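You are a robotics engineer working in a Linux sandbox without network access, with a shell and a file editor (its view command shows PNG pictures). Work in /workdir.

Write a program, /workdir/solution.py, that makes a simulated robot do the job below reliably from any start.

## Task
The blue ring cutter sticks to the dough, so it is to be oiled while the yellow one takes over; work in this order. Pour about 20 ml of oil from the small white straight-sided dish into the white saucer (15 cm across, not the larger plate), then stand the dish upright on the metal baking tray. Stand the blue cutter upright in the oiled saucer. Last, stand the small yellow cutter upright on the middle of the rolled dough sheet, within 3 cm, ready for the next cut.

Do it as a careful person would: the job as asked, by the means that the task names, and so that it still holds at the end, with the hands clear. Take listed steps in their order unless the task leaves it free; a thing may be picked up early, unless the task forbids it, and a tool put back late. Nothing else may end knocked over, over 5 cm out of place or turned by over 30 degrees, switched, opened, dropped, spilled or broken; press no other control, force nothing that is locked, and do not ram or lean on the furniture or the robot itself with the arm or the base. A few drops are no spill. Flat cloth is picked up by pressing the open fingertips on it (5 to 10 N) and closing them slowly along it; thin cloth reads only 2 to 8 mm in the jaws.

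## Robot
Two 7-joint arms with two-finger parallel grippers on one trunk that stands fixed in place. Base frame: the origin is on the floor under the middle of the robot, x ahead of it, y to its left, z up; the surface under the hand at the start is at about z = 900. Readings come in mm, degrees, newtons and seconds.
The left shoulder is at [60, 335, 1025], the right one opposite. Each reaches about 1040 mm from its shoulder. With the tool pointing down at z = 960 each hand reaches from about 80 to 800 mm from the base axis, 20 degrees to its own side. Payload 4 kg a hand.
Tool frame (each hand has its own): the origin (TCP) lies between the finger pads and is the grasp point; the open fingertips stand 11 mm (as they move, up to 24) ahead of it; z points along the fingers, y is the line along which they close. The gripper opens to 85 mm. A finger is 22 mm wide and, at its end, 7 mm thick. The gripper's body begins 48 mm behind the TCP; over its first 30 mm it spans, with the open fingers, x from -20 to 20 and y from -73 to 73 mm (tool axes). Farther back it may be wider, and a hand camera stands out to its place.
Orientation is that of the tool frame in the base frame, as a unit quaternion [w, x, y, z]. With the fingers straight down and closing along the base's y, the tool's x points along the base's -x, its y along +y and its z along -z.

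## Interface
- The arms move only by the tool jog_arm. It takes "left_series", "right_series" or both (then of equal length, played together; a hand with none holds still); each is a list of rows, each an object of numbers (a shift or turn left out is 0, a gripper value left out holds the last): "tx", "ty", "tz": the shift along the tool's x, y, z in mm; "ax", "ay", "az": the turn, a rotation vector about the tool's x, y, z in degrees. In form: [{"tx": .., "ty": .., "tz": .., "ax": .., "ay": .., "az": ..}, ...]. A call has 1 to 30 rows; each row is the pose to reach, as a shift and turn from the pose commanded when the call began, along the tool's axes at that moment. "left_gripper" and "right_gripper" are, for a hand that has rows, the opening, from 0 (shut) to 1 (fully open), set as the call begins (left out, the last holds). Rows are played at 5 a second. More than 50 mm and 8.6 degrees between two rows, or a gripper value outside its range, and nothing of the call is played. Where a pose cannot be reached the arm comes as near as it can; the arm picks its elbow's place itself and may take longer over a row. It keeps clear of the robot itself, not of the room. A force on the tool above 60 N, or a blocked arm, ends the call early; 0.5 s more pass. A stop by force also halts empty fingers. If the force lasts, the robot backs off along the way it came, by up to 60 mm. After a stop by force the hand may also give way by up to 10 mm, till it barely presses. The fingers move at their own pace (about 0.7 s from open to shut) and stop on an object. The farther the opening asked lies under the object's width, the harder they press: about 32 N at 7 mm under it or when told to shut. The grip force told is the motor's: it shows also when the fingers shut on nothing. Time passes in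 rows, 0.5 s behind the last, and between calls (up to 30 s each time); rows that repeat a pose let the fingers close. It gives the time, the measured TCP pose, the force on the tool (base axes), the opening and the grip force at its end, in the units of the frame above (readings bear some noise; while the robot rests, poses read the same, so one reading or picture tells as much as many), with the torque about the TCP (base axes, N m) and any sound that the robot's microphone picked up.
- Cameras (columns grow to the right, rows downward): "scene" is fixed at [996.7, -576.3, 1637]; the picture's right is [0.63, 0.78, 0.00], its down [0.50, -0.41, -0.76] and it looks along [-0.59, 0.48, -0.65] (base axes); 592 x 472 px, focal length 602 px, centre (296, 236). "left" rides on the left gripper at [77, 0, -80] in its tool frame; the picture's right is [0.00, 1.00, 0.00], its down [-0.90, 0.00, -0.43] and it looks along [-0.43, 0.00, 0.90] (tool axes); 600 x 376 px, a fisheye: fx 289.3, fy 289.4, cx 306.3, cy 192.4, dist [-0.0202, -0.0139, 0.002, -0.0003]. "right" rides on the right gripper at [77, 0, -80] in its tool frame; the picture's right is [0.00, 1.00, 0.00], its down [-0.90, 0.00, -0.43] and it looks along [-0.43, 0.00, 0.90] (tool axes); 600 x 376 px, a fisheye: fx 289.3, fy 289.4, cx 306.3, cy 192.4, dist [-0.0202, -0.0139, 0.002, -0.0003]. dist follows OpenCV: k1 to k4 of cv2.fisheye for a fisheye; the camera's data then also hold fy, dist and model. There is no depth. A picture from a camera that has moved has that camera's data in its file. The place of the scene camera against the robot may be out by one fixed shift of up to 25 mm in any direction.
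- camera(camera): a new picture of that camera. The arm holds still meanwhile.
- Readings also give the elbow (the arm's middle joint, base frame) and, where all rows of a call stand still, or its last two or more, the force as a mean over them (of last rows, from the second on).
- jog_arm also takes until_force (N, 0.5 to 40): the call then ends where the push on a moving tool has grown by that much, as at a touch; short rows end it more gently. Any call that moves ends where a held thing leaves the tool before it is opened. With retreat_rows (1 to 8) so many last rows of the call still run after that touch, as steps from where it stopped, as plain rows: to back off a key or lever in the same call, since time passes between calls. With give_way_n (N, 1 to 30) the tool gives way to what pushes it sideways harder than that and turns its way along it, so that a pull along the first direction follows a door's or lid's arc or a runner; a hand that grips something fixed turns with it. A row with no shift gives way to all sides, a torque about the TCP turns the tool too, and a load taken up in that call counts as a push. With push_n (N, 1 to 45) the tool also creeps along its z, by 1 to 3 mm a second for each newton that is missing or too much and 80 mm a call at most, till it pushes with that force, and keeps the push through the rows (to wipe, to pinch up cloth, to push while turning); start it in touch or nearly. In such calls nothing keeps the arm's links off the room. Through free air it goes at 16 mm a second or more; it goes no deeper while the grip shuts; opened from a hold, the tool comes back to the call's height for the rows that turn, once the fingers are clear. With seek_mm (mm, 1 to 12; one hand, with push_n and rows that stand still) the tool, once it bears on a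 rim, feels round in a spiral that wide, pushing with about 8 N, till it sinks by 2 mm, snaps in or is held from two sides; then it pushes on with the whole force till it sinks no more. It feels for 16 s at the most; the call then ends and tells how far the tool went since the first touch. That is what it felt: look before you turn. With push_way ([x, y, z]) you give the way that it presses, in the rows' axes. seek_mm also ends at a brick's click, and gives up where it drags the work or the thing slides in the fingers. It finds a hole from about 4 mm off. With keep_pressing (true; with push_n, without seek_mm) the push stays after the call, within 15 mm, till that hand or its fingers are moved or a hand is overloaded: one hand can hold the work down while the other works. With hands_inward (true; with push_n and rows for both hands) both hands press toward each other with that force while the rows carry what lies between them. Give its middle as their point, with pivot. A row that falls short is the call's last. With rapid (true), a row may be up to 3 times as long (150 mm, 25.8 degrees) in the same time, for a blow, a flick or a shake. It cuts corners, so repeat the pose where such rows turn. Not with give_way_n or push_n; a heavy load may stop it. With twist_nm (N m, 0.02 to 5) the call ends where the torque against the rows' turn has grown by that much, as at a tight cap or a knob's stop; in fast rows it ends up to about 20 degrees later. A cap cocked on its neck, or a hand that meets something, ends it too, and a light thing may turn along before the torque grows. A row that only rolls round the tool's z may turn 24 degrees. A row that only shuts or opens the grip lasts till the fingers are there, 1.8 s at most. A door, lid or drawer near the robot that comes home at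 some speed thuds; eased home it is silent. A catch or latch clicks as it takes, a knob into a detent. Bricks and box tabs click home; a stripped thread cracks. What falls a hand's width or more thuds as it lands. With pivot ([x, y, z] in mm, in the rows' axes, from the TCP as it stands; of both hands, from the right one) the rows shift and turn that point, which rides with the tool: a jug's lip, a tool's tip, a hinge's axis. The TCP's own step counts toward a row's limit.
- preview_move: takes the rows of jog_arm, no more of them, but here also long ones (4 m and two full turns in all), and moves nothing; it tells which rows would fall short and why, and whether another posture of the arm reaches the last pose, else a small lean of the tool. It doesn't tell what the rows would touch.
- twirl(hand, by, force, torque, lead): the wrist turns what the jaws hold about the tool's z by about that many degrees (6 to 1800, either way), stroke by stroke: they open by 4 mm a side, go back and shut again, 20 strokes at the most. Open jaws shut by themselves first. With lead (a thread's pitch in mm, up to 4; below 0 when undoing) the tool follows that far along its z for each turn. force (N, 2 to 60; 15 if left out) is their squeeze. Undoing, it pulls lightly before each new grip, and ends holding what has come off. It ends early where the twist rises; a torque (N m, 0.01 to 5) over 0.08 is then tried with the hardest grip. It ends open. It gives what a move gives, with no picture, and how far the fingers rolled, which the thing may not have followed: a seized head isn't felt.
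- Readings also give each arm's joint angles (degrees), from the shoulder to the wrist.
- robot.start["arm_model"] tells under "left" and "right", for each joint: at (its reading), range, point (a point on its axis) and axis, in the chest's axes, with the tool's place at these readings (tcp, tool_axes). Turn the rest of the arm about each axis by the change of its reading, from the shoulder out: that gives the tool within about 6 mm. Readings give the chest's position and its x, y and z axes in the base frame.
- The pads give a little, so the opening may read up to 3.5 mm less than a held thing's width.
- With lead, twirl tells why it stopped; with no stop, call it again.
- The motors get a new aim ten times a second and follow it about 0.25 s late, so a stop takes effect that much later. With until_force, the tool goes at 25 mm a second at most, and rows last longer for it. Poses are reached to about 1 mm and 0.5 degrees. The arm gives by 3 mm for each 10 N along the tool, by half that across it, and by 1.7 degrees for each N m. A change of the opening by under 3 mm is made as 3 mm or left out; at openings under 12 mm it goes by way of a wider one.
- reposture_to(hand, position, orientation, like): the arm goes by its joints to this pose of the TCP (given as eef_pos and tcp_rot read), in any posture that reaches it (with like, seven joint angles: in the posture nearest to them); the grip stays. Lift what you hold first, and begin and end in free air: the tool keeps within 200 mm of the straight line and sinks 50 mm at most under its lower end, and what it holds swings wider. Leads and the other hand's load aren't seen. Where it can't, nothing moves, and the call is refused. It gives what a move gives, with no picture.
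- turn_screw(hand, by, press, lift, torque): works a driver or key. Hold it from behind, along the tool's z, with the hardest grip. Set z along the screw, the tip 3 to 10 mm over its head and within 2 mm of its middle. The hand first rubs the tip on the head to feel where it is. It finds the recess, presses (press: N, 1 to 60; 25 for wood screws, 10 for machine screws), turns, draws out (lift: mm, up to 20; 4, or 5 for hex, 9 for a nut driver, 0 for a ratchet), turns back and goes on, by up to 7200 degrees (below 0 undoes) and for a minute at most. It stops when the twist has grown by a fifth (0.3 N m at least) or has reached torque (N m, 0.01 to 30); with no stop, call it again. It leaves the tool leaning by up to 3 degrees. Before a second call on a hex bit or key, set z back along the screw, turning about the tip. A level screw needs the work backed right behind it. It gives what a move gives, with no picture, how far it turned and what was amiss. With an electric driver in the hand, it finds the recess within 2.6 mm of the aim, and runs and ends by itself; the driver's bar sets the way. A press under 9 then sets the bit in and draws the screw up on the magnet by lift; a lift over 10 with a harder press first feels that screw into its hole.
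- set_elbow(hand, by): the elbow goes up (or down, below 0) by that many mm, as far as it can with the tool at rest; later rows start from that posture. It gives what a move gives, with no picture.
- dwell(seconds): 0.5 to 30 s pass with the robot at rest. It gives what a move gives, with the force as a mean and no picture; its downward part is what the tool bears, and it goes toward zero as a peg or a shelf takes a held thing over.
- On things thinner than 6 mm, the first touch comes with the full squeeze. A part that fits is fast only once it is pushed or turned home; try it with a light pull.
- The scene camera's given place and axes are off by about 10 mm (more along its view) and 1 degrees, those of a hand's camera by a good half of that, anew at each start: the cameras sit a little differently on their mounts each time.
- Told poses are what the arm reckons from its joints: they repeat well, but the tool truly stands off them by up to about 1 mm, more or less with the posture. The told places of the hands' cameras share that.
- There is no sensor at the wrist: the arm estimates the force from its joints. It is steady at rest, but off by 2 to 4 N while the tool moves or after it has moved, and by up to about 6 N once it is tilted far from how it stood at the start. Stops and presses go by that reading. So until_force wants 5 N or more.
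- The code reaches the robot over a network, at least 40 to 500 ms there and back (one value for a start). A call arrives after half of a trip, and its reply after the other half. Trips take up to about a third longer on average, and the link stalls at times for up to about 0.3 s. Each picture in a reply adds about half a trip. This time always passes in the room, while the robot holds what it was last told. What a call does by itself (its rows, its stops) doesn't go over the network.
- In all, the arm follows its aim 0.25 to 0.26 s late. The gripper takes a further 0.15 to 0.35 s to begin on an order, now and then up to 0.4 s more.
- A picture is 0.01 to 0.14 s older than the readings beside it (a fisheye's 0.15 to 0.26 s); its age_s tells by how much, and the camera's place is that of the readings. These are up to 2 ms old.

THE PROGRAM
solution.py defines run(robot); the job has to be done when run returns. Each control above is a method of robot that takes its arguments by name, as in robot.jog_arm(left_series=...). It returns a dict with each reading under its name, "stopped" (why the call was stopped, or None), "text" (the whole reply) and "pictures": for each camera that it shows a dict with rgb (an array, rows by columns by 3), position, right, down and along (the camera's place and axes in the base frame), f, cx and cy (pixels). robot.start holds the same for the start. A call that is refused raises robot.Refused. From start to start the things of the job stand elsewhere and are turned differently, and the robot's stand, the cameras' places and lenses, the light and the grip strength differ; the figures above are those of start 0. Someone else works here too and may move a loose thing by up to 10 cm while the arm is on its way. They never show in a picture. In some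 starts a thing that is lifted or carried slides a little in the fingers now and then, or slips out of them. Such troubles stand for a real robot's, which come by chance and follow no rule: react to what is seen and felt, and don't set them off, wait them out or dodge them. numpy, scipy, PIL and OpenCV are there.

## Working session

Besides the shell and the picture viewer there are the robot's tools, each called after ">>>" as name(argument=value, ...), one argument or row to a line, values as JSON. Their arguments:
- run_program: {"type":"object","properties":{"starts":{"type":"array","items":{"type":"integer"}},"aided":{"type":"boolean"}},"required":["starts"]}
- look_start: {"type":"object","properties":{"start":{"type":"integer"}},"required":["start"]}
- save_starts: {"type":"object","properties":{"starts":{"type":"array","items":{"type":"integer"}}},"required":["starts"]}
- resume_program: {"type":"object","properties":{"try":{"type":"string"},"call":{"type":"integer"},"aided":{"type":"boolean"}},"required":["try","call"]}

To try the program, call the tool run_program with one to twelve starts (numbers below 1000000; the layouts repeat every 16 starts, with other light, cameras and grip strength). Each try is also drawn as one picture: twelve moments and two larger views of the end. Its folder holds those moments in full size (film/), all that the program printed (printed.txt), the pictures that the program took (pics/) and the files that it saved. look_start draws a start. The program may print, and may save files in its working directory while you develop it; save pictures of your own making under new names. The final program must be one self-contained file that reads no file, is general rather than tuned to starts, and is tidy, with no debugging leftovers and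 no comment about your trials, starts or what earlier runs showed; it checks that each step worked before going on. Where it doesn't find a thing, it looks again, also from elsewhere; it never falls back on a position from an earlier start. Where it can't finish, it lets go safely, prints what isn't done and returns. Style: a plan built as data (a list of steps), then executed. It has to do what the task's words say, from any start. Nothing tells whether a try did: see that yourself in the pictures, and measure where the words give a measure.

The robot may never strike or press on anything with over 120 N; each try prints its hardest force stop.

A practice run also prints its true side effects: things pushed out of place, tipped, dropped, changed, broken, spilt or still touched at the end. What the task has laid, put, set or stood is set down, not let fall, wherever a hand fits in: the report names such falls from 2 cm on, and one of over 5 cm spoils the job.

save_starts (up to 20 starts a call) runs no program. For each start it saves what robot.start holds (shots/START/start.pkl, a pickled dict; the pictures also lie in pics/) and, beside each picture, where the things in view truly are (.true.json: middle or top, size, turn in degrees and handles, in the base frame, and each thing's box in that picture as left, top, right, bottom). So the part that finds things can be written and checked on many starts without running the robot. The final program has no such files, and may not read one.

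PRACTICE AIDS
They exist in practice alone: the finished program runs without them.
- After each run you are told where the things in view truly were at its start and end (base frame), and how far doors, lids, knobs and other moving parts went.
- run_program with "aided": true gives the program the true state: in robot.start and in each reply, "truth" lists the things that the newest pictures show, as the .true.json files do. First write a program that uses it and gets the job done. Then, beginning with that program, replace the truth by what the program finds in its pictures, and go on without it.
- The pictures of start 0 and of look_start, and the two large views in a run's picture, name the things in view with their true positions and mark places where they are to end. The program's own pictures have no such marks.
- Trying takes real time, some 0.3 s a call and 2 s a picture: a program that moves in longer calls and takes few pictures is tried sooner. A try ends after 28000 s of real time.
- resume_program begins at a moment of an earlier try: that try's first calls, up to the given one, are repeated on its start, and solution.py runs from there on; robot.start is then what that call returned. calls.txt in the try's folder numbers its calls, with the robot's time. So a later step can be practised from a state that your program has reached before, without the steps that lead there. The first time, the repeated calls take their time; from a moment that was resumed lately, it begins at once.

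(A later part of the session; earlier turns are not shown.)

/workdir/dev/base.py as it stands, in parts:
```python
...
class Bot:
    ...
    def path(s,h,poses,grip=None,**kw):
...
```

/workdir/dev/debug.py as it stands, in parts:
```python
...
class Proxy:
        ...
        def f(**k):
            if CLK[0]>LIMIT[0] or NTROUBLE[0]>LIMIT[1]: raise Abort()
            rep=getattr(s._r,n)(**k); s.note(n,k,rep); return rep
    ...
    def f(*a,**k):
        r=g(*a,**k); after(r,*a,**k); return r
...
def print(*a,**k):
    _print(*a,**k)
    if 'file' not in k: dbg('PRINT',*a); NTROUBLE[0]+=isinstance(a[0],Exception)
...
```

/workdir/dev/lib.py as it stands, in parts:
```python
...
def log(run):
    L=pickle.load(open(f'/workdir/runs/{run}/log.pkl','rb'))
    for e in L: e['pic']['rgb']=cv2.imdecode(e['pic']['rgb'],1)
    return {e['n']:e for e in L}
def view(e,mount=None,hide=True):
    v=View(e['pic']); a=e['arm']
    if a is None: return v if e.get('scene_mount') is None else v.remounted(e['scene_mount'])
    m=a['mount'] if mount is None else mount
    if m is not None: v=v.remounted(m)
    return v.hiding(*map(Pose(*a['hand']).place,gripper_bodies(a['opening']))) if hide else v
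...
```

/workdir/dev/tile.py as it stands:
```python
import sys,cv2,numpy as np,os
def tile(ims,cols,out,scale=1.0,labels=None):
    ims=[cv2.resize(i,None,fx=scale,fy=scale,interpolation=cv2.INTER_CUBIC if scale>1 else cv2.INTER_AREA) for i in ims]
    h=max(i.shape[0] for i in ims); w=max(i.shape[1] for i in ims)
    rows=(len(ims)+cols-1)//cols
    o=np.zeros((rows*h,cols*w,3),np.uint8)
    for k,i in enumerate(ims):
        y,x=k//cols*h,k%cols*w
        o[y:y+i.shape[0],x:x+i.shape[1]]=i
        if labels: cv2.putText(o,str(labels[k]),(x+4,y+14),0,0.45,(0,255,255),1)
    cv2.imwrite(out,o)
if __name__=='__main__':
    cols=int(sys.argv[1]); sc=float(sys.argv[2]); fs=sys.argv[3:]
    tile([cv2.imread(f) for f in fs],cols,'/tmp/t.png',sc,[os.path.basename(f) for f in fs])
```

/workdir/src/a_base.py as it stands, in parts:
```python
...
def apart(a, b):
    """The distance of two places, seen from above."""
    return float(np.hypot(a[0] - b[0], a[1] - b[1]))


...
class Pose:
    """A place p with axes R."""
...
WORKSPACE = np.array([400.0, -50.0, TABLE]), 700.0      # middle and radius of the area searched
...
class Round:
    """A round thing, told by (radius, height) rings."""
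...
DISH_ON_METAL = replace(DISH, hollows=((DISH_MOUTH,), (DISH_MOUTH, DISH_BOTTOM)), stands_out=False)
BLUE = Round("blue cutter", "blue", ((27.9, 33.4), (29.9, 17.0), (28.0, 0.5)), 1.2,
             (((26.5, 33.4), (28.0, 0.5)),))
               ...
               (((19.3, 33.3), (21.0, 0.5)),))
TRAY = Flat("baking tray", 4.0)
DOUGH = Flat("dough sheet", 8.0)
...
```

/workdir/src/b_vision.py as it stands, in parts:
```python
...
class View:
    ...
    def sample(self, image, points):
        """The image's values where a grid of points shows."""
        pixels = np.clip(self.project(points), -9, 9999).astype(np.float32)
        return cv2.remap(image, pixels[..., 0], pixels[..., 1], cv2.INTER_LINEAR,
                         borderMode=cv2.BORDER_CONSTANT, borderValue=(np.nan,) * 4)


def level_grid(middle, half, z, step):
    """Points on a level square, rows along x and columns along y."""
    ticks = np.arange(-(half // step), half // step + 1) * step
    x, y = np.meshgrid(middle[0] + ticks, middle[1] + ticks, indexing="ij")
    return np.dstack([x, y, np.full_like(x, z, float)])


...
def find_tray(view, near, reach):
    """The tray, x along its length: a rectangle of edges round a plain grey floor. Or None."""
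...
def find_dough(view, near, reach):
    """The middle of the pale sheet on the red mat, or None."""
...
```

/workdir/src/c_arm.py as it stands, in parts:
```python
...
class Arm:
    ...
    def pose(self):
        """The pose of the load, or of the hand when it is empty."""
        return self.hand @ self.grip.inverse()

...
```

```bash
cd /workdir; cat dev/debug.py; cat dev/lib.py; cat dev/t_scene.py; cat dev/exp_prev.py; cat dev/sub.py; ls runs; ls runs/* | tail -40
```

```text
# ---- development wrapper (not part of the final program)
import pickle, time, functools, traceback
LOG=[]; NAMES={SAUCER:'saucer',DISH:'oil dish',BLUE:'round dough cutter',YELLOW:'small dough cutter',TRAY:'baking tray',DOUGH:'dough sheet'}
TR={}; DBG=open('debug.txt','w'); CLK=[0]; NPIC=[0]
def dbg(*a): print('%6.1f p%d'%(CLK[0],NPIC[0]),*a,file=DBG,flush=True)
class Abort(BaseException): pass
LIMIT=[520,3]; NTROUBLE=[0]
class Proxy:
    def __init__(s,r): s._r=r; s.start=r.start; s.Refused=r.Refused; s.note('start',{},r.start)
    def note(s,n,k,rep):
        for x in rep.get('truth',[]) or []:
            if x['name'] in NAMES.values(): TR[x['name']]=x
        CLK[0]=rep.get('clock',CLK[0])
        if n=='camera':
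            NPIC[0]+=1; a=[a for a in JOB[0].arms if a.side==k['camera']]
            a=a[0] if a else None
            LOG.append(dict(n=NPIC[0],cam=k['camera'],pic=rep['pictures'][k['camera']],truth=dict(TR),clock=CLK[0],scene_mount=JOB[0].scene_mount,where={t.name:(p.p,p.R) for t,p in JOB[0].where.items()},
                arm=a and dict(hand=(a.hand.p,a.hand.R),grip=(a.grip.p,a.grip.R),load=a.load and a.load.name,opening=a.opening,mount=a.mount),stack=[f.name for f in traceback.extract_stack()][-9:-3]))
        if rep.get('stopped'): dbg('   stop:',rep['stopped'][:110],[np.round(rep[h+'_ft_force'],1).tolist() for h in('left','right') if h+'_series' in k])
        if 'thud' in rep.get('text','') or 'sound' in rep.get('text',''): dbg('   SOUND',[l for l in rep['text'].split('\n') if 'thud' in l or 'sound' in l])
    def __getattr__(s,n):
        def f(**k):
            if CLK[0]>LIMIT[0] or NTROUBLE[0]>LIMIT[1]: raise Abort()
            rep=getattr(s._r,n)(**k); s.note(n,k,rep); return rep
        return f
def terr(thing,pose):
    t=TR.get(NAMES[thing])
    if not t: return ''
    if isinstance(thing,Flat): return 'err %s'%np.round(pose.p[:2]-t['centre'][:2],1)
    return 'err %s tilt %.1f/%s'%(np.round(pose.place([0,0,thing.height/2+.3])-t['centre'],1),pose.tilt,t.get('tilt'))
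def hook(o,n,after):
    g=o[n] if isinstance(o,dict) else getattr(o,n)
    @functools.wraps(g)
    def f(*a,**k):
        r=g(*a,**k); after(r,*a,**k); return r
    o.__setitem__(n,f) if isinstance(o,dict) else setattr(o,n,f)
hook(Job,'find',lambda r,s,v,t,*a,**k: dbg('find',t.name,'scene' if v.fisheye is None else 'hand','NONE' if r is None else '%s sup %.2f seen %.2f %s'%(np.round(r.pose.p),r.support,r.seen,terr(t,r.pose))) if v.fisheye is not None or r is None or VERB else 0)
VERB=False
def _fit(r,views,t,g,sp,*a,**k):
    c=traceback.extract_stack()[-3].name
    if c=='calibrate': dbg('calib sup %.2f'%r.support,np.round(r.mount,2),terr(t,r.pose))
    if c=='check_grip': dbg('inhand',t.name,'sup %.2f seen %.2f'%(r.support,r.seen),'d',np.round(g.local(r.pose.p),1),np.round(turn_vector(g.R.T@r.pose.R)[:2],1),terr(t,r.pose))
hook(globals(),'fit',_fit)
hook(globals(),'gauge_oil',lambda r,v,d: dbg('   gauge tilt %.1f'%d.tilt,r and round(r,1),'kept %.1f'%oil_kept(d.tilt)))
hook(globals(),'gauge_pool',lambda r,v,d: dbg('   pool',r and round(r,1),r and 'r %.2f'%np.interp(r,*POOL_VOLUME[::-1])))
hook(Job,'tilt_dish',lambda r,s,a,y,t,rate,*w: rate<1 and dbg('   poured at %.1f'%a.pose.tilt))
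hook(Arm,'reaches',lambda r,a,p: r or dbg('   preview short'))
hook(Job,'choose',lambda r,s,t,*a,**k: dbg('choose',t.name,r[0].side,'lean %.0f'%-turn_vector(r[1].R)[1],'yaw-b %.0f'%wrap(r[2]-r[0].bearing(s.where[t].p))))
hook(Arm,'set_fingers',lambda r,a,o: dbg('fingers',o,'->',a.opening,'z %.1f'%a.hand.p[2],'q',np.round(a.joints)))
hook(Arm,'untwist',lambda r,a,g: dbg('UNTWIST',a.side,np.round(a.joints)))
hook(Job,'carry',lambda r,s,a,g: dbg('carried to',np.round(g.p),'yaw-b %.0f'%wrap(g.yaw-a.bearing(g.p)),'ease %.0f'%a.ease(a.hand),'q',np.round(a.joints)))
hook(Job,'search',lambda r,s,t: dbg('SEARCHED',t.name))
JOB=[None]; hook(Job,'__init__',lambda r,s,*a: JOB.__setitem__(0,s))
_print=print
def print(*a,**k):
    _print(*a,**k)
    if 'file' not in k: dbg('PRINT',*a); NTROUBLE[0]+=isinstance(a[0],Exception)
_run=run
def run(robot):
    t0=time.time()
    try: _run(Proxy(robot))
    except Abort: _print('ABORTED (practice limit)')
    finally:
        dbg('real %.0f s'%(time.time()-t0))
        for e in LOG: e['pic']={**e['pic'],'rgb':cv2.imencode('.png',np.asarray(e['pic']['rgb']))[1]}
        pickle.dump(LOG,open('log.pkl','wb'))
import pickle,sys,glob,os
sys.path.insert(0,'/workdir/dev')
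from tile import tile
exec(''.join(open(f'/workdir/src/{n}.py').read() for n in ('a_base','b_vision','c_arm','d_job')))
NAMES={SAUCER:'saucer',DISH:'oil dish',BLUE:'round dough cutter',YELLOW:'small dough cutter',TRAY:'baking tray',DOUGH:'dough sheet'}
BY={t.name:t for t in NAMES}
def log(run):
    L=pickle.load(open(f'/workdir/runs/{run}/log.pkl','rb'))
    for e in L: e['pic']['rgb']=cv2.imdecode(e['pic']['rgb'],1)
    return {e['n']:e for e in L}
def view(e,mount=None,hide=True):
    v=View(e['pic']); a=e['arm']
    if a is None: return v if e.get('scene_mount') is None else v.remounted(e['scene_mount'])
    m=a['mount'] if mount is None else mount
    if m is not None: v=v.remounted(m)
    return v.hiding(*map(Pose(*a['hand']).place,gripper_bodies(a['opening']))) if hide else v
def held(e): return Pose(*e['arm']['hand'])@Pose(*e['arm']['grip']).inverse()
def tpose(e,t):
    x=e['truth'][NAMES[t]]
    return Pose([*x['centre'][:2],x['foot_top_z'][0]]) if isinstance(t,Round) else aimed([*x['centre'][:2],TABLE],x.get('yaw',0))
def draw(e,v=None):
    im=e['pic']['rgb'][...,::-1].copy(); v=v or view(e); m=~np.isfinite(v.rgb[...,0])
    cv2.drawContours(im,cv2.findContours(m.astype(np.uint8),cv2.RETR_LIST,cv2.CHAIN_APPROX_NONE)[0],-1,(255,0,255),1); return im
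def dots(im,v,pts,c=(0,255,0)):
    for q in v.project(np.reshape(pts,(-1,3))): cv2.circle(im,tuple(np.clip(q,-9999,9999).round().astype(int).tolist()),0,c,-1)
    return im
if __name__=='__main__':
    run,cols,sc=sys.argv[1],int(sys.argv[2]),float(sys.argv[3]); L=log(run); ns=[]
    for a in sys.argv[4:]: ns+=list(range(int(a.split('-')[0]),int(a.split('-')[-1])+1))
    tile([draw(L[n]) for n in ns],cols,'/tmp/t.png',sc,[f"{n} {' '.join(L[n]['stack'][-4:])}" for n in ns])
import sys,pickle,json,time
exec(open('/workdir/src/a_base.py').read()+open('/workdir/src/b_vision.py').read())
import glob,os
NAMES={SAUCER:'saucer',DISH:'oil dish',BLUE:'round dough cutter',YELLOW:'small dough cutter',TRAY:'baking tray',DOUGH:'dough sheet'}
for s in (list(map(int,sys.argv[1:])) or sorted(map(int,os.listdir('/workdir/shots')))):
    st=pickle.load(open(f'/workdir/shots/{s}/start.pkl','rb')); T={}
    for x in json.load(open(f'/workdir/shots/{s}/pics/000_scene.true.json'))['things']: T.setdefault(x['name'],x)
    v=View(st['pictures']['scene']); o=[]; t0=time.time()
    for th in (SAUCER,DISH,BLUE,YELLOW):
        f=find_round(v,th,*WORKSPACE,TABLE+4,(30,30,30,0,0))
        o.append('%s %s'%(th.name[:4],'NONE' if f is None else '%.2f %s'%(f.support,np.round(f.pose.p-[*T[NAMES[th]]['centre'][:2],T[NAMES[th]]['foot_top_z'][0]]).astype(int))))
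    f=find_tray(v,*WORKSPACE); sc,p=f.support,f.pose; o.append('tray %.2f %s %d'%(sc,np.round(p.p-T['baking tray']['centre'])[:2].astype(int),wrap(2*(p.yaw-T['baking tray']['yaw']))/2))
    d=find_dough(v,*WORKSPACE); o.append('dough NONE' if d is None else 'dough %.2f %s'%(d[0],np.round(d[1].p-T['dough sheet']['centre'])[:2].astype(int)))
    print(s,' | '.join(o),'%.1fs'%(time.time()-t0))

# ---- experiment: previews, then pour on the bare counter
def rows_for(arm,hands):
    out=[]
    for h in hands:
        step=arm.hand.inverse()@h
        out.append(dict(zip(("tx","ty","tz","ax","ay","az"),np.r_[FLIP@step.p,FLIP@turn_vector(step.R)].tolist())))
    return out
def x_preview(job):
    arm=job.arms[0]; grip=HOLDS[DISH].grip(15); s=np.array([330.,-272,900])
    arm.travel(aimed([375,-200,1030],-70))
    for yb in (-72,-42,-12,18,48):
        yaw=-62+yb
        hands=[pouring(s,yaw,t)@grip for t in (0,20,40,50,60,70,80)]
        r=job.robot.preview_move(left_series=rows_for(arm,hands))
        dbg('PREVIEW',yb,[round(arm.ease(h)) for h in hands],{k:v for k,v in r.items() if k not in('truth','pictures')})
    arm.park()
def x_spill(job):
    arm=job.take(DISH,TRAY,pour=True)
    real=job.where[SAUCER]
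    job.where[SAUCER]=Pose(job.taken_from.place([0,-45,0]))
    job.sight=lambda *a,**k:0
    job.pouring_yaw=lambda a,g:(20,job.taken_from.yaw)
    job.pour(20.0); job.poured(20.0)
PLAN[:]=[PLAN[0],Step('preview',x_preview),Step('spill',x_spill)]
ATTEMPTS=1
def sub(p,*pairs):
    p='/workdir/'+p; s=open(p).read()
    for a,b in pairs:
        if isinstance(a,tuple):
            i=s.index(a[0]); j=s.index(a[1],i) if a[1] else len(s); s=s[:i]+b+s[j:]
        else:
            assert s.count(a)==1,(a,s.count(a)); s=s.replace(a,b)
    open(p,'w').write(s)
002_start0
003_start0
004_start0
005_start0
006_start0
006_start2
007_start5
007_start7
008_start5
010_start0
010_start3
011_start0
011_start3
012_start0
012_start10
012_start3
012_start5
013_start0
013_start7
014_start1
014_start10
014_start7
014_start8

runs/014_start1:
calls.txt
debug.txt
film
film.png
log.pkl
pics
printed.txt
solution.py

runs/014_start10:
calls.txt
debug.txt
film
film.png
log.pkl
pics
printed.txt
solution.py

runs/014_start7:
calls.txt
debug.txt
film
film.png
log.pkl
pics
printed.txt
solution.py

runs/014_start8:
calls.txt
debug.txt
film
film.png
log.pkl
pics
printed.txt
solution.py
```

```bash
cd /workdir; ls shots/8 shots/8/pics; cat shots/8/pics/*scene*.true.json | head -c 5000
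```

```text
shots/8:
pics
start.pkl

shots/8/pics:
000_left.json
000_left.png
000_left.true.json
000_right.json
000_right.png
000_right.true.json
000_scene.json
000_scene.png
000_scene.true.json
{"time_s": 0.0, "things": [{"name": "oil dish", "centre": [480.0, -23.0, 923.0], "size": [90.0, 88.0, 46.0], "yaw": 65.0, "tilt": 0, "foot_top_z": [900.0, 946.0], "box": [262, 225, 307, 269]}, {"name": "saucer", "centre": [431.0, -249.0, 910.0], "size": [150.0, 148.0, 20.0], "yaw": 134.0, "tilt": 0, "foot_top_z": [900.0, 920.0], "box": [243, 171, 306, 205]}, {"name": "baking tray", "centre": [411.0, 271.0, 909.0], "size": [390.0, 270.0, 18.0], "yaw": 89.0, "tilt": 0, "foot_top_z": [900.0, 918.0], "box": [272, 259, 521, 472]}, {"name": "round dough cutter", "centre": [702.0, -182.0, 925.0], "size": [61.0, 61.0, 34.0], "yaw": -83.0, "tilt": 0, "foot_top_z": [908.0, 942.0], "box": [146, 210, 176, 239]}, {"name": "small dough cutter", "centre": [497.0, -608.0, 917.0], "size": [47.0, 47.0, 34.0], "yaw": -56.0, "tilt": 0, "foot_top_z": [900.0, 934.0], "box": [205, 119, 223, 137]}, {"name": "dough sheet", "centre": [789.0, -216.0, 904.0], "corners": [[894.0, -329.0, 908.0], [882.0, -116.0, 908.0], [676.0, -83.0, 908.0], [667.0, -344.0, 908.0]], "top_z": 908.0, "box": [49, 188, 185, 276]}, {"name": "dough scrap", "centre": [652.0, -295.0, 904.0], "corners": [[656.0, -329.0, 907.0], [668.0, -284.0, 901.0], [641.0, -270.0, 901.0], [655.0, -329.0, 907.0]], "top_z": 907.0, "box": [167, 194, 184, 211]}, {"name": "dough round", "centre": [684.0, -314.0, 905.0], "corners": [[705.0, -331.0, 901.0], [706.0, -296.0, 901.0], [665.0, -294.0, 901.0], [664.0, -334.0, 901.0]], "top_z": 909.0, "box": [150, 191, 175, 206]}, {"name": "dough round", "centre": [674.0, -254.0, 906.0], "corners": [[695.0, -238.0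, 909.0], [660.0, -232.0, 907.0], [654.0, -269.0, 910.0], [688.0, -275.0, 909.0]], "top_z": 915.0, "box": [159, 204, 183, 217]}]}
```

```bash
cd /workdir; cat runs/014_start8/debug.txt; cat runs/014_start8/printed.txt; tail -20 runs/014_start10/debug.txt
```

```text
  14.3 p1 choose oil dish right lean -0 yaw-b 10
  20.6 p2 find saucer hand [ 432. -250.  900.] sup 1.00 seen 1.00 err [ 0.7 -0.8  0.1] tilt 0.0/0
  36.9 p6 calib sup 1.00 [ 2.25  0.24 -0.65 -0.   -0.7   0.36] err [ 0.2 -1.4 -0. ] tilt 0.0/0
  42.5 p8 choose oil dish right lean -0 yaw-b 20
  51.0 p9 find oil dish hand [480. -24. 900.] sup 0.95 seen 0.86 err [-0.1 -1.   0. ] tilt 0.5/0
  57.0 p10 find oil dish hand [480. -23. 900.] sup 0.96 seen 0.72 err [-0.1 -0.2  0.1] tilt 0.6/0
  59.6 p10 fingers 0 -> 6.6 z 943.6 q [43. 31.  1. 84.  3. 64. 12.]
  59.6 p11 inhand oil dish sup 1.00 seen 0.58 d [-0.1  0.6  0. ] [0.  0.5] err [ 0.2 -0.6 -0.3] tilt 0.5/0
  62.7 p12 inhand oil dish sup 0.99 seen 0.58 d [-0.2 -0.3  0.4] [-0.   0.1] err [ 0.4 -0.4  0.2] tilt 0.3/1
  67.1 p12 carried to [ 432. -205.  940.] yaw-b -20 ease 38 q [ 40.  18.  17.  97.  -2.  67. -23.]
  67.1 p13 inhand oil dish sup 0.85 seen 0.58 d [ 1.  -0.2 -0.5] [ 0.1 -0.3] err [ 0.6 -0.9 -0.2] tilt 0.3/1
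  67.1 p13 find saucer hand [ 431. -249.  900.] sup 1.00 seen 0.49 err [ 0.1 -0.2  0.2] tilt 0.8/0
  71.7 p14 inhand oil dish sup 0.79 seen 0.58 d [-0.1 -0.1  0.4] [-0.1  0.2] err [ 0.6 -0.4  0.3] tilt 21.7/22
  71.7 p14    gauge tilt 21.7 35.0 kept 119.8
  75.0 p15 inhand oil dish sup 0.80 seen 0.58 d [-0.4  0.3  0. ] [0.1 0. ] err [ 1.1 -0.3 -0.3] tilt 29.2/29
  75.0 p15    gauge tilt 29.2 33.2 kept 87.1
  78.4 p16 inhand oil dish sup 0.86 seen 0.58 d [ 0.3 -0.1 -0.2] [-0.  -0.2] err [ 0.3  0.1 -0.3] tilt 35.8/36
  78.4 p16    gauge tilt 35.8 35.3 kept 62.7
  81.7 p17 inhand oil dish sup 0.80 seen 0.57 d [-0.6  0.3 -0.3] [-0.9  0.2] err [-0.   0.2 -0.2] tilt 42.2/43
  81.7 p17    gauge tilt 42.2 32.6 kept 45.8
  81.7 p17 find saucer hand [ 431. -249.  902.] sup 1.00 seen 0.51 err [-0.3 -0.2  1.7] tilt 1.0/0
  91.3 p17    poured at 58.3
  95.3 p18 inhand oil dish sup 0.82 seen 0.57 d [ 0.6 -0.2  0.7] [-0.   0.1] err [0.4 0.  0.6] tilt 46.2/47
  95.3 p18    pool 18.4 r 43.18
  97.5 p19 inhand oil dish sup 0.81 seen 0.57 d [0.1 0.  0.1] [0.1 0. ] err [ 0.5 -0.   0.6] tilt 46.3/47
  97.5 p19    pool 18.4 r 43.20
 105.6 p19    poured at 60.0
 109.9 p20 inhand oil dish sup 0.85 seen 0.57 d [-0.2 -0.2  0.2] [ 0.6 -0. ] err [ 0.3 -0.4 -0. ] tilt 46.5/47
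 109.9 p20    pool 20.2 r 44.11
 112.1 p21 inhand oil dish sup 0.83 seen 0.57 d [-0. -0. -0.] [-0.  0.] err [ 0.3 -0.4 -0.1] tilt 46.5/47
 112.1 p21    pool 20.2 r 44.09
 116.5 p21 PRINT the saucer holds 20.2 ml of oil
 126.1 p21 carried to [385. 267. 940.] yaw-b 70 ease 31 q [ 57.  48. -16.  46.  14.  83.  62.]
 126.1 p22 inhand oil dish sup 0.95 seen 0.57 d [-0.9  1.6 -0.4] [0.4 0. ] err [-0.5 -0.5  0.2] tilt 0.2/0
 126.1 p22 find baking tray hand [395. 250. 900.] sup 0.50 seen 0.48 err [-16. -21.]
 129.0 p23 inhand oil dish sup 1.00 seen 0.56 d [-0.2  0.2  0. ] [0.1 0.2] err [-0. -1.  0.] tilt 0.4/1
 134.1 p23    stop: stopped in row 10 (right hand): the force on the tool changed by as much as was asked; the commanded pose now  [[-1.2, -0.8, 0.8]]
 136.7 p23 fingers 27 -> 27.3 z 947.8 q [ 57.  49. -16.  51.  14.  78.  62.]
 141.6 p24 find baking tray hand [410. 270. 900.] sup 0.58 seen 0.83 err [-1. -1.]
 141.6 p24 find oil dish hand [386. 267. 905.] sup 0.96 seen 1.00 err [ 0.3 -0.8  1.2] tilt 0.3/0
 141.6 p24 PRINT the oil dish stands 24 mm from the baking tray's middle, tilted by 0 degrees
 141.6 p25 choose blue cutter right lean 10 yaw-b 60
 147.2 p26 find blue cutter hand [ 702. -181.  909.] sup 1.00 seen 1.01 err [0.6 0.8 0.5] tilt 0.7/0
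 153.2 p27 find blue cutter hand [ 703. -180.  908.] sup 1.00 seen 1.00 err [0.7 1.5 0.3] tilt 0.7/0
 155.9 p27 fingers 0 -> 60.1 z 937.0 q [  5.  51. -10.  48.  -1.  76.  62.]
 155.9 p28 inhand blue cutter sup 1.00 seen 0.70 d [1.6 0.2 1.2] [ 0.3 -1.7] err [0.7 1.7 1.2] tilt 1.7/0
 158.9 p29 inhand blue cutter sup 1.00 seen 0.71 d [2.1 0.1 1. ] [-0.1 -2. ] err [0.5 1.8 0.7] tilt 2.0/0
 163.8 p29 carried to [ 431. -249.  940.] yaw-b 80 ease 29 q [-10.  15. -18. 106.  -6.  59.  88.]
 163.8 p30 inhand blue cutter sup 1.00 seen 0.70 d [2.  0.4 1.2] [-0.1 -1.6] err [-0.7  1.7  1.8] tilt 1.7/0
 163.8 p30 find saucer hand [ 431. -249.  900.] sup 0.96 seen 0.56 err [ 0.  -0.2 -0.5] tilt 0.9/0
 166.4 p31 inhand blue cutter sup 1.00 seen 0.70 d [2.  0.4 1. ] [-0.2 -1.9] err [-0.9  1.3  0.9] tilt 1.8/0
 171.7 p31    stop: stopped in row 10 (right hand): the force on the tool changed by as much as was asked; the commanded pose now  [[-0.7, -1.7, 1.2]]
 174.0 p31 fingers 83 -> 82.7 z 935.1 q [-10.  18. -18. 109.  -6.  53.  89.]
 178.4 p32 find saucer hand [ 431. -250.  900.] sup 1.00 seen 1.00 err [-0.3 -0.7  0. ] tilt 2.2/0
 178.4 p32 find blue cutter hand [ 431. -251.  908.] sup 1.00 seen 1.04 err [ 0.1 -0.9  1.6] tilt 0.1/0
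 178.4 p32 PRINT the blue cutter stands 1 mm from the saucer's middle, tilted by 0 degrees
 182.1 p33 find dough sheet hand [ 781. -222.  900.] sup 0.94 seen 1.00 err [-8.2 -6.1]
 182.1 p34 choose yellow cutter right lean 20 yaw-b 60
 186.8 p35 find yellow cutter hand [ 498. -608.  902.] sup 1.00 seen 1.00 err [1.1 0.2 1.8] tilt 0.3/0
 193.2 p36 find yellow cutter hand [ 499. -607.  901.] sup 1.00 seen 1.02 err [2.  0.3 1.1] tilt 1.7/0
 196.3 p36 fingers 0 -> 46.0 z 930.2 q [-44.  30.   0.  92. -24.  54.  86.]
 196.3 p37 inhand yellow cutter sup 1.00 seen 0.62 d [ 1.8 -1.2  1.1] [-0.7 -3.6] err [2.2 0.8 1. ] tilt 3.7/0
 199.4 p38 inhand yellow cutter sup 1.00 seen 0.64 d [-0.6 -0.2 -0.1] [-0.4 -1. ] err [1.9 0.4 1. ] tilt 1.1/4
 208.4 p38 carried to [ 781. -222.  940.] yaw-b 0 ease 28 q [ 12.  51.  10.  43. -10.  70.   5.]
 208.4 p39 inhand yellow cutter sup 1.00 seen 0.62 d [-0.3  0.1 -0.6] [-0.1 -0.8] err [ 1.9 -0.6  0.3] tilt 0.8/4
 210.7 p40 inhand yellow cutter sup 1.00 seen 0.64 d [ 0.1 -0.3 -0.3] [-0.5 -0.4] err [ 2.  -0.2  0.2] tilt 0.7/4
 218.2 p40 fingers 70 -> 69.8 z 937.3 q [ 12.  52.  10.  47. -10.  66.   5.]
 223.0 p41 find dough sheet hand [ 781. -221.  900.] sup 0.93 seen 1.00 err [-8.  -5.3]
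 223.0 p41 find yellow cutter hand NONE
 225.4 p42 find yellow cutter hand NONE
 234.9 p44 find yellow cutter hand NONE
 236.9 p45 find yellow cutter hand NONE
 241.0 p46 find yellow cutter hand NONE
 244.3 p47 find yellow cutter hand [ 774. -219.  913.] sup 1.00 seen 1.00 err [-3.8  2.2  6.3] tilt 2.1/4
 244.3 p47 SEARCHED yellow cutter
 247.1 p48 find yellow cutter hand [ 779. -222.  911.] sup 1.00 seen 1.03 err [ 0.7 -1.3  3.7] tilt 0.5/4
 247.1 p48 PRINT the yellow cutter stands 3 mm from the dough sheet's middle, tilted by 0 degrees
 251.7 p49 real 712 s
the saucer holds 20.2 ml of oil
the oil dish stands 24 mm from the baking tray's middle, tilted by 0 degrees
the blue cutter stands 1 mm from the saucer's middle, tilted by 0 degrees
the yellow cutter stands 3 mm from the dough sheet's middle, tilted by 0 degrees
 254.6 p53 PRINT the blue cutter stands 2 mm from the saucer's middle, tilted by 0 degrees
 265.2 p54 find dough sheet hand [ 729. -121.  900.] sup 0.98 seen 1.00 err [-9.7 -5.3]
 265.2 p55 choose yellow cutter right lean -15 yaw-b 30
 269.0 p56 find yellow cutter hand [ 467. -284.  902.] sup 1.00 seen 1.01 err [1.7 1.6 2.3] tilt 0.6/0
 275.5 p57 find yellow cutter hand NONE
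 275.5 p57 PRINT the yellow cutter is not between the fingers
 281.1 p58 find dough sheet hand [ 729. -122.  900.] sup 0.99 seen 1.00 err [-9.6 -5.6]
 281.1 p59 choose yellow cutter right lean -15 yaw-b 0
 285.4 p60 find yellow cutter hand [ 442. -343.  903.] sup 1.00 seen 1.00 err [2.4 0.4 2.9] tilt 0.6/0
 291.7 p61 find yellow cutter hand [ 441. -344.  901.] sup 1.00 seen 1.01 err [ 2.7 -0.4  0.8] tilt 0.8/0
 294.2 p61 fingers 0 -> 46.4 z 930.1 q [11. 28. 20. 95. -8. 73. 10.]
 294.2 p62 inhand yellow cutter sup 1.00 seen 0.77 d [1.  0.1 1.7] [ 0.3 -0.2] err [ 3.5 -1.5  1.6] tilt 0.4/0
 297.2 p63 inhand yellow cutter sup 1.00 seen 0.77 d [1.1 0.2 1.6] [ 0.1 -1.6] err [ 3.1 -0.5  1.3] tilt 1.6/0
 306.4 p63 carried to [ 729. -122.  940.] yaw-b -150 ease 30 q [  28.   53.   44.   46.  -44.   80. -130.]
 306.4 p64 inhand yellow cutter sup 1.00 seen 0.75 d [ 1.3 -1.6  0.6] [-0.1  0.4] err [-4.  -1.9  0.7] tilt 0.2/0
 308.7 p65 inhand yellow cutter sup 1.00 seen 0.77 d [ 1.2 -1.7  0.2] [-0.5 -0.8] err [-3.4 -2.5  0.7] tilt 1.0/0
 316.0 p65 fingers 70 -> 69.9 z 938.5 q [  29.   54.   42.   50.  -45.   76. -128.]
 322.6 p65 PRINT the right arm did not arrive: out of reach
 325.5 p65 PRINT the right arm did not arrive: out of reach
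 325.5 p65 real 892 s
```

View /workdir/runs/014_start8/film.png

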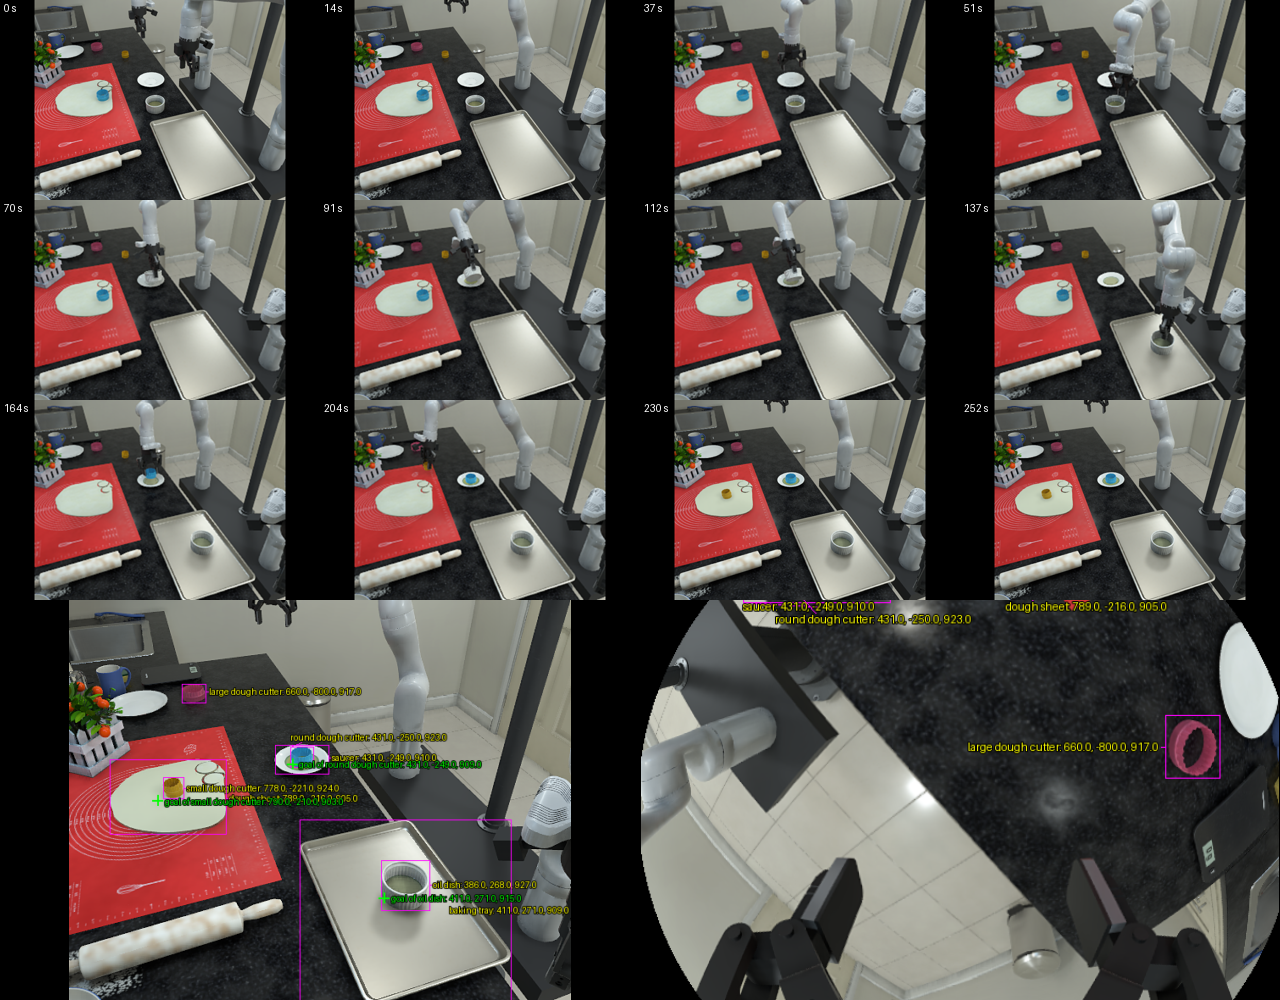

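```bash
cd /workdir; python3 - <<'E'
import sys; sys.path.insert(0,'dev'); from sub import sub
sub('src/a_base.py',(('BLUE = Round','TRAY = Flat'),'''BLUE = Round("blue cutter", "blue", ((27.7, 33.4), (30.5, 17.0), (28.8, 0.5)), 1.2,
             (((25.9, 33.4), (28.8, 0.5)),))
YELLOW = Round("yellow cutter", "yellow", ((20.7, 33.3), (23.5, 17.0), (22.3, 0.5)), 1.2,
               (((18.5, 33.3), (21.2, 0.5)),))
'''))
sub('dev/t_scene.py',("f=find_tray(v,*WORKSPACE); sc,p=f.support,f.pose; o.append(","f=find_tray(v,*WORKSPACE); sc,p=(f.support,f.pose) if f else (0,Pose()); o.append("),("(d[0],np.round(d[1].p","(d.support,np.round(d.pose.p"))
E
time python3 dev/t_scene.py
```

```text
0 sauc 1.00 [ 4 11 30] | oil  0.90 [ 5 10 32] | blue 1.00 [ 0 14 21] | yell 1.00 [ 4 15 28] | tray 0.63 [-5 40] 0 | dough 0.71 [-35  37] 2.9s
1 sauc 1.00 [-5  1 27] | oil  0.99 [-3  2 27] | blue 0.99 [-5  1 29] | yell 1.00 [-9 -1 26] | tray 0.64 [-5 -5] -6 | dough 1.00 [-16 -31] 2.8s
2 sauc 1.00 [-1 -1 32] | oil  0.99 [ 2 -1 32] | blue 1.00 [ 0 -4 31] | yell 0.95 [-8 -5 26] | tray 0.72 [ -1 -15] -1 | dough 0.99 [-16 -27] 2.7s
3 sauc 1.00 [-3 -7 15] | oil  1.00 [ -4 -10  18] | blue 1.00 [-6 -3  9] | yell 1.00 [ -1 -10  19] | tray 0.59 [-20  15] 0 | dough 0.68 [-25   7] 2.7s
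4 sauc 1.00 [13  1 28] | oil  1.00 [11 -2 25] | blue 1.00 [10 -7 19] | yell 1.00 [10 -6 23] | tray 0.79 [  4 -16] 0 | dough 1.00 [  0 -29] 2.7s
5 sauc 0.95 [ -4 -11  24] | oil  0.93 [ -4 -11  23] | blue 1.00 [ -5 -15  15] | yell 1.00 [-3 -9 25] | tray 0.70 [-15 -30] 0 | dough 1.00 [-13 -33] 3.0s
6 sauc 1.00 [  9 -13  17] | oil  1.00 [ 10 -14  16] | blue 1.00 [  6 -10   7] | yell 1.00 [ 12 -11  22] | tray 0.73 [ 0 -5] 0 | dough 0.67 [-35   7] 2.9s
7 sauc 1.00 [12  2 44] | oil  0.98 [11  0 44] | blue 1.00 [10  3 36] | yell 1.00 [12  3 41] | tray 0.72 [-5 15] 0 | dough 0.71 [-39  12] 2.8s
8 sauc 1.00 [-26   2  16] | oil  1.00 [-24  -3  13] | blue 0.94 [-28  -7   8] | yell NONE | tray 0.73 [-26 -16] -2 | dough 1.00 [-37 -21] 2.8s
9 sauc 1.00 [-2  9 25] | oil  0.99 [ 0  7 26] | blue 1.00 [-2  6 21] | yell 1.00 [-5  9 22] | tray 0.60 [-25   5] 0 | dough 0.68 [-40   3] 2.8s
10 sauc 1.00 [ 3 14 24] | oil  0.98 [ 5 10 23] | blue 1.00 [ 1  7 15] | yell 1.00 [-1  8 18] | tray 0.72 [-10 -10] 0 | dough 0.99 [-12  -9] 2.9s
11 sauc 0.92 [  6 -23 -10] | oil  0.93 [  7 -19  -7] | blue 0.95 [ 8 -6  3] | yell 1.00 [ 10 -15  -7] | tray 0.75 [ 10 -15] 0 | dough 0.89 [ -1 -13] 2.8s
12 sauc 0.97 [-25  11  51] | oil  0.99 [-24   3  45] | blue 1.00 [-19 -28  27] | yell 1.00 [-27   7  48] | tray 0.78 [-10 -30] 0 | dough 1.00 [-13 -80] 2.8s
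13 sauc 1.00 [16 12  4] | oil  0.99 [18 14  8] | blue 1.00 [18 20 11] | yell 1.00 [17 11  2] | tray 0.78 [6 9] 0 | dough 1.00 [8 8] 2.9s
14 sauc 1.00 [ 5 -7 32] | oil  1.00 [ 8 -8 34] | blue 1.00 [  5 -11  32] | yell 1.00 [ 6 -5 34] | tray 0.60 [ 5 15] 0 | dough 0.76 [-12  10] 2.7s
15 sauc 1.00 [ 8 10 30] | oil  1.00 [10 12 34] | blue 1.00 [ 7 10 25] | yell 1.00 [ 6  7 26] | tray 0.71 [-15 -10] 0 | dough 1.00 [ -5 -14] 2.7s
16 sauc 1.00 [  7 -11   5] | oil  1.00 [  5 -14   3] | blue 1.00 [  5 -10   2] | yell 0.94 [16 -3 10] | tray 0.71 [ -5 -15] 3 | dough 1.00 [ -3 -13] 2.8s
17 sauc 1.00 [15  3 23] | oil  0.99 [14  1 23] | blue 1.00 [11  7 14] | yell 1.00 [17  6 16] | tray 0.61 [-10  10] 0 | dough 0.70 [-23  25] 2.8s
18 sauc 0.92 [ 7 13 47] | oil  0.96 [ 4  3 37] | blue 1.00 [ -7 -28   5] | yell 1.00 [ 3  8 43] | tray 0.67 [ -6 -25] -1 | dough 1.00 [-14 -38] 2.8s
19 sauc 1.00 [  0 -10  41] | oil  1.00 [ -3 -10  40] | blue 1.00 [-10 -11  24] | yell 0.98 [ -6 -12  32] | tray 0.75 [-30 -20] 0 | dough 0.82 [-32 -24] 2.8s
20 sauc 1.00 [18  4 18] | oil  1.00 [17  3 20] | blue 0.98 [14 -3 14] | yell 1.00 [16  3 15] | tray 0.69 [4 4] 0 | dough 0.89 [  4 -23] 2.8s
21 sauc 0.91 [17 15 30] | oil  0.86 [14 11 27] | blue 0.96 [ 15 -10  11] | yell 1.00 [19 13 28] | tray 0.76 [  0 -20] 0 | dough 1.00 [  9 -30] 2.7s
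22 sauc 1.00 [ 4 -5  9] | oil  0.98 [ 4 -7 10] | blue 1.00 [ 3 -1  1] | yell 1.00 [ 3 -3  6] | tray 0.62 [-5  0] 0 | dough 0.85 [-6 -6] 2.9s
23 sauc 1.00 [ 11 -11   3] | oil  0.99 [ 11 -12   4] | blue 1.00 [ 10 -10  -1] | yell 1.00 [ 15 -10   8] | tray 0.74 [ 10 -10] 0 | dough 0.65 [-31  -6] 3.0s
24 sauc 1.00 [-11   1   8] | oil  1.00 [-9  0  9] | blue 0.98 [-12  -1   6] | yell 1.00 [-15   1   6] | tray 0.71 [-11  -6] -2 | dough 1.00 [-21 -13] 3.0s
25 sauc 1.00 [23 -7  1] | oil  1.00 [18 -6  3] | blue 1.00 [ 13 -10  -7] | yell 1.00 [30  3  8] | tray 0.76 [ 15 -10] 0 | dough 0.81 [10 -8] 2.9s
26 sauc 1.00 [-11   4  29] | oil  1.00 [-10  -2  22] | blue 1.00 [-14  -8  14] | yell 1.00 [-15  -1  23] | tray 0.73 [-20 -20] 0 | dough 1.00 [-25 -26] 2.8s
27 sauc 1.00 [ 9  4 28] | oil  0.99 [ 8  2 24] | blue 1.00 [ 5 -2 18] | yell 0.99 [-3 -7  9] | tray 0.58 [-5  0] 0 | dough 0.72 [-13 -19] 2.8s
28 sauc 1.00 [ 21 -11  35] | oil  0.99 [ 16 -10  35] | blue 1.00 [ 11 -10  18] | yell 0.92 [  3 -23   9] | tray 0.77 [-15 -25] 3 | dough 0.67 [-12 -19] 2.7s
29 sauc 1.00 [10  1 15] | oil  1.00 [10 -1 12] | blue 1.00 [ 9  0 13] | yell 0.97 [13  3 16] | tray 0.63 [ 6 -6] 0 | dough 1.00 [  2 -16] 2.6s
30 sauc 1.00 [ 6  9 31] | oil  1.00 [ 7  8 34] | blue 1.00 [ 5  9 29] | yell 0.99 [ 7 11 30] | tray 0.73 [0 0] 0 | dough 0.71 [-33  -8] 2.7s
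31 sauc 1.00 [ 11  -4 -22] | oil  1.00 [ 11  -5 -23] | blue 1.00 [ 10  -3 -21] | yell 1.00 [ 19  -5 -12] | tray 0.59 [ 25 -30] 0 | dough 0.66 [-24  12] 2.7s
32 sauc 1.00 [14 13 26] | oil  1.00 [13  8 23] | blue 0.99 [ 11 -16   3] | yell 1.00 [16 10 22] | tray 0.70 [  0 -10] 0 | dough 1.00 [  4 -22] 2.7s
33 sauc 1.00 [ 9 -3 13] | oil  0.95 [11 -4 15] | blue 1.00 [ 9 -7 17] | yell 1.00 [ 8 -2 11] | tray 0.57 [ 0 15] 0 | dough 0.95 [1 0] 2.7s
34 sauc 0.84 [16 -5 58] | oil  0.71 [-23 -67   1] | blue 0.96 [  8 -28  42] | yell 1.00 [  1 -39  46] | tray 0.69 [ -6 -35] -1 | dough 0.83 [-11 -96] 2.7s
35 sauc 1.00 [-4 -8 -2] | oil  0.99 [-6 -7  1] | blue 0.94 [ -9 -16  -8] | yell 1.00 [-1  2  3] | tray 0.79 [ -5 -10] 0 | dough 1.00 [-14  -6] 2.7s
real	1m41.217s
user	1m39.890s
sys	0m2.143s
```

```bash
cd /workdir; cat > dev/t_dough.py <<'E'
import sys; sys.path.insert(0,'/workdir/dev')
from lib import *
ims=[]
for run in sys.argv[1:]:
    L=log(run)
    for n,e in L.items():
        if e['arm'] and 'inspect' in e['stack'] and 'dough sheet' in e['truth']:
            t=np.array(e['truth']['dough sheet']['centre'])
            v=view(e)
            if apart(v.pose.p,t)>200: continue
            f=find_dough(v,t,130)
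            if not f: continue
            grid=level_grid(t,180,908,1.0); im=np.nan_to_num(v.sample(v.rgb,grid)).astype(np.uint8)[...,::-1].copy()
            cv2.circle(im,(180,180),2,(0,255,0),-1); q=f.pose.p-t
            cv2.circle(im,(int(180+q[1]),int(180+q[0])),2,(255,0,0),-1)
            print(run,n,np.round(q,1),e['truth']['dough sheet']['corners'])
            ims.append(im)
tile(ims[:8],4,'/tmp/t.png',1.0)
E
cat dev/tile.py; python3 dev/t_dough.py 014_start8 014_start10 014_start7 014_start1
```

```text
import sys,cv2,numpy as np,os
def tile(ims,cols,out,scale=1.0,labels=None):
    ims=[cv2.resize(i,None,fx=scale,fy=scale,interpolation=cv2.INTER_CUBIC if scale>1 else cv2.INTER_AREA) for i in ims]
    h=max(i.shape[0] for i in ims); w=max(i.shape[1] for i in ims)
    rows=(len(ims)+cols-1)//cols
    o=np.zeros((rows*h,cols*w,3),np.uint8)
    for k,i in enumerate(ims):
        y,x=k//cols*h,k%cols*w
        o[y:y+i.shape[0],x:x+i.shape[1]]=i
        if labels: cv2.putText(o,str(labels[k]),(x+4,y+14),0,0.45,(0,255,255),1)
    cv2.imwrite(out,o)
if __name__=='__main__':
    cols=int(sys.argv[1]); sc=float(sys.argv[2]); fs=sys.argv[3:]
    tile([cv2.imread(f) for f in fs],cols,'/tmp/t.png',sc,[os.path.basename(f) for f in fs])
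014_start8 33 [-8.3 -6.  -5. ] [[894.0, -329.0, 908.0], [882.0, -116.0, 908.0], [676.0, -83.0, 908.0], [667.0, -344.0, 908.0]]
014_start8 41 [-8.1 -5.2 -5. ] [[894.0, -329.0, 908.0], [882.0, -116.0, 908.0], [676.0, -83.0, 908.0], [667.0, -344.0, 908.0]]
014_start8 42 [-8.8 -4.8 -5. ] [[894.0, -329.0, 908.0], [882.0, -116.0, 908.0], [676.0, -83.0, 908.0], [667.0, -344.0, 908.0]]
014_start8 44 [-7.8 -6.3 -5. ] [[894.0, -329.0, 908.0], [882.0, -116.0, 908.0], [676.0, -83.0, 908.0], [667.0, -344.0, 908.0]]
014_start8 45 [-7.9 -5.9 -5. ] [[894.0, -329.0, 908.0], [882.0, -116.0, 908.0], [676.0, -83.0, 908.0], [667.0, -344.0, 908.0]]
014_start8 47 [-34.    2.7  -5. ] [[894.0, -329.0, 908.0], [882.0, -116.0, 908.0], [676.0, -83.0, 908.0], [667.0, -344.0, 908.0]]
014_start8 48 [-9.3 -5.9 -5. ] [[894.0, -329.0, 908.0], [882.0, -116.0, 908.0], [676.0, -83.0, 908.0], [667.0, -344.0, 908.0]]
014_start10 54 [-9.8 -5.3 -4. ] [[844.0, -230.0, 908.0], [832.0, -17.0, 908.0], [627.0, 17.0, 908.0], [617.0, -244.0, 908.0]]
014_start10 58 [-9.7 -5.5 -4. ] [[844.0, -230.0, 908.0], [832.0, -17.0, 908.0], [627.0, 17.0, 908.0], [617.0, -244.0, 908.0]]
```

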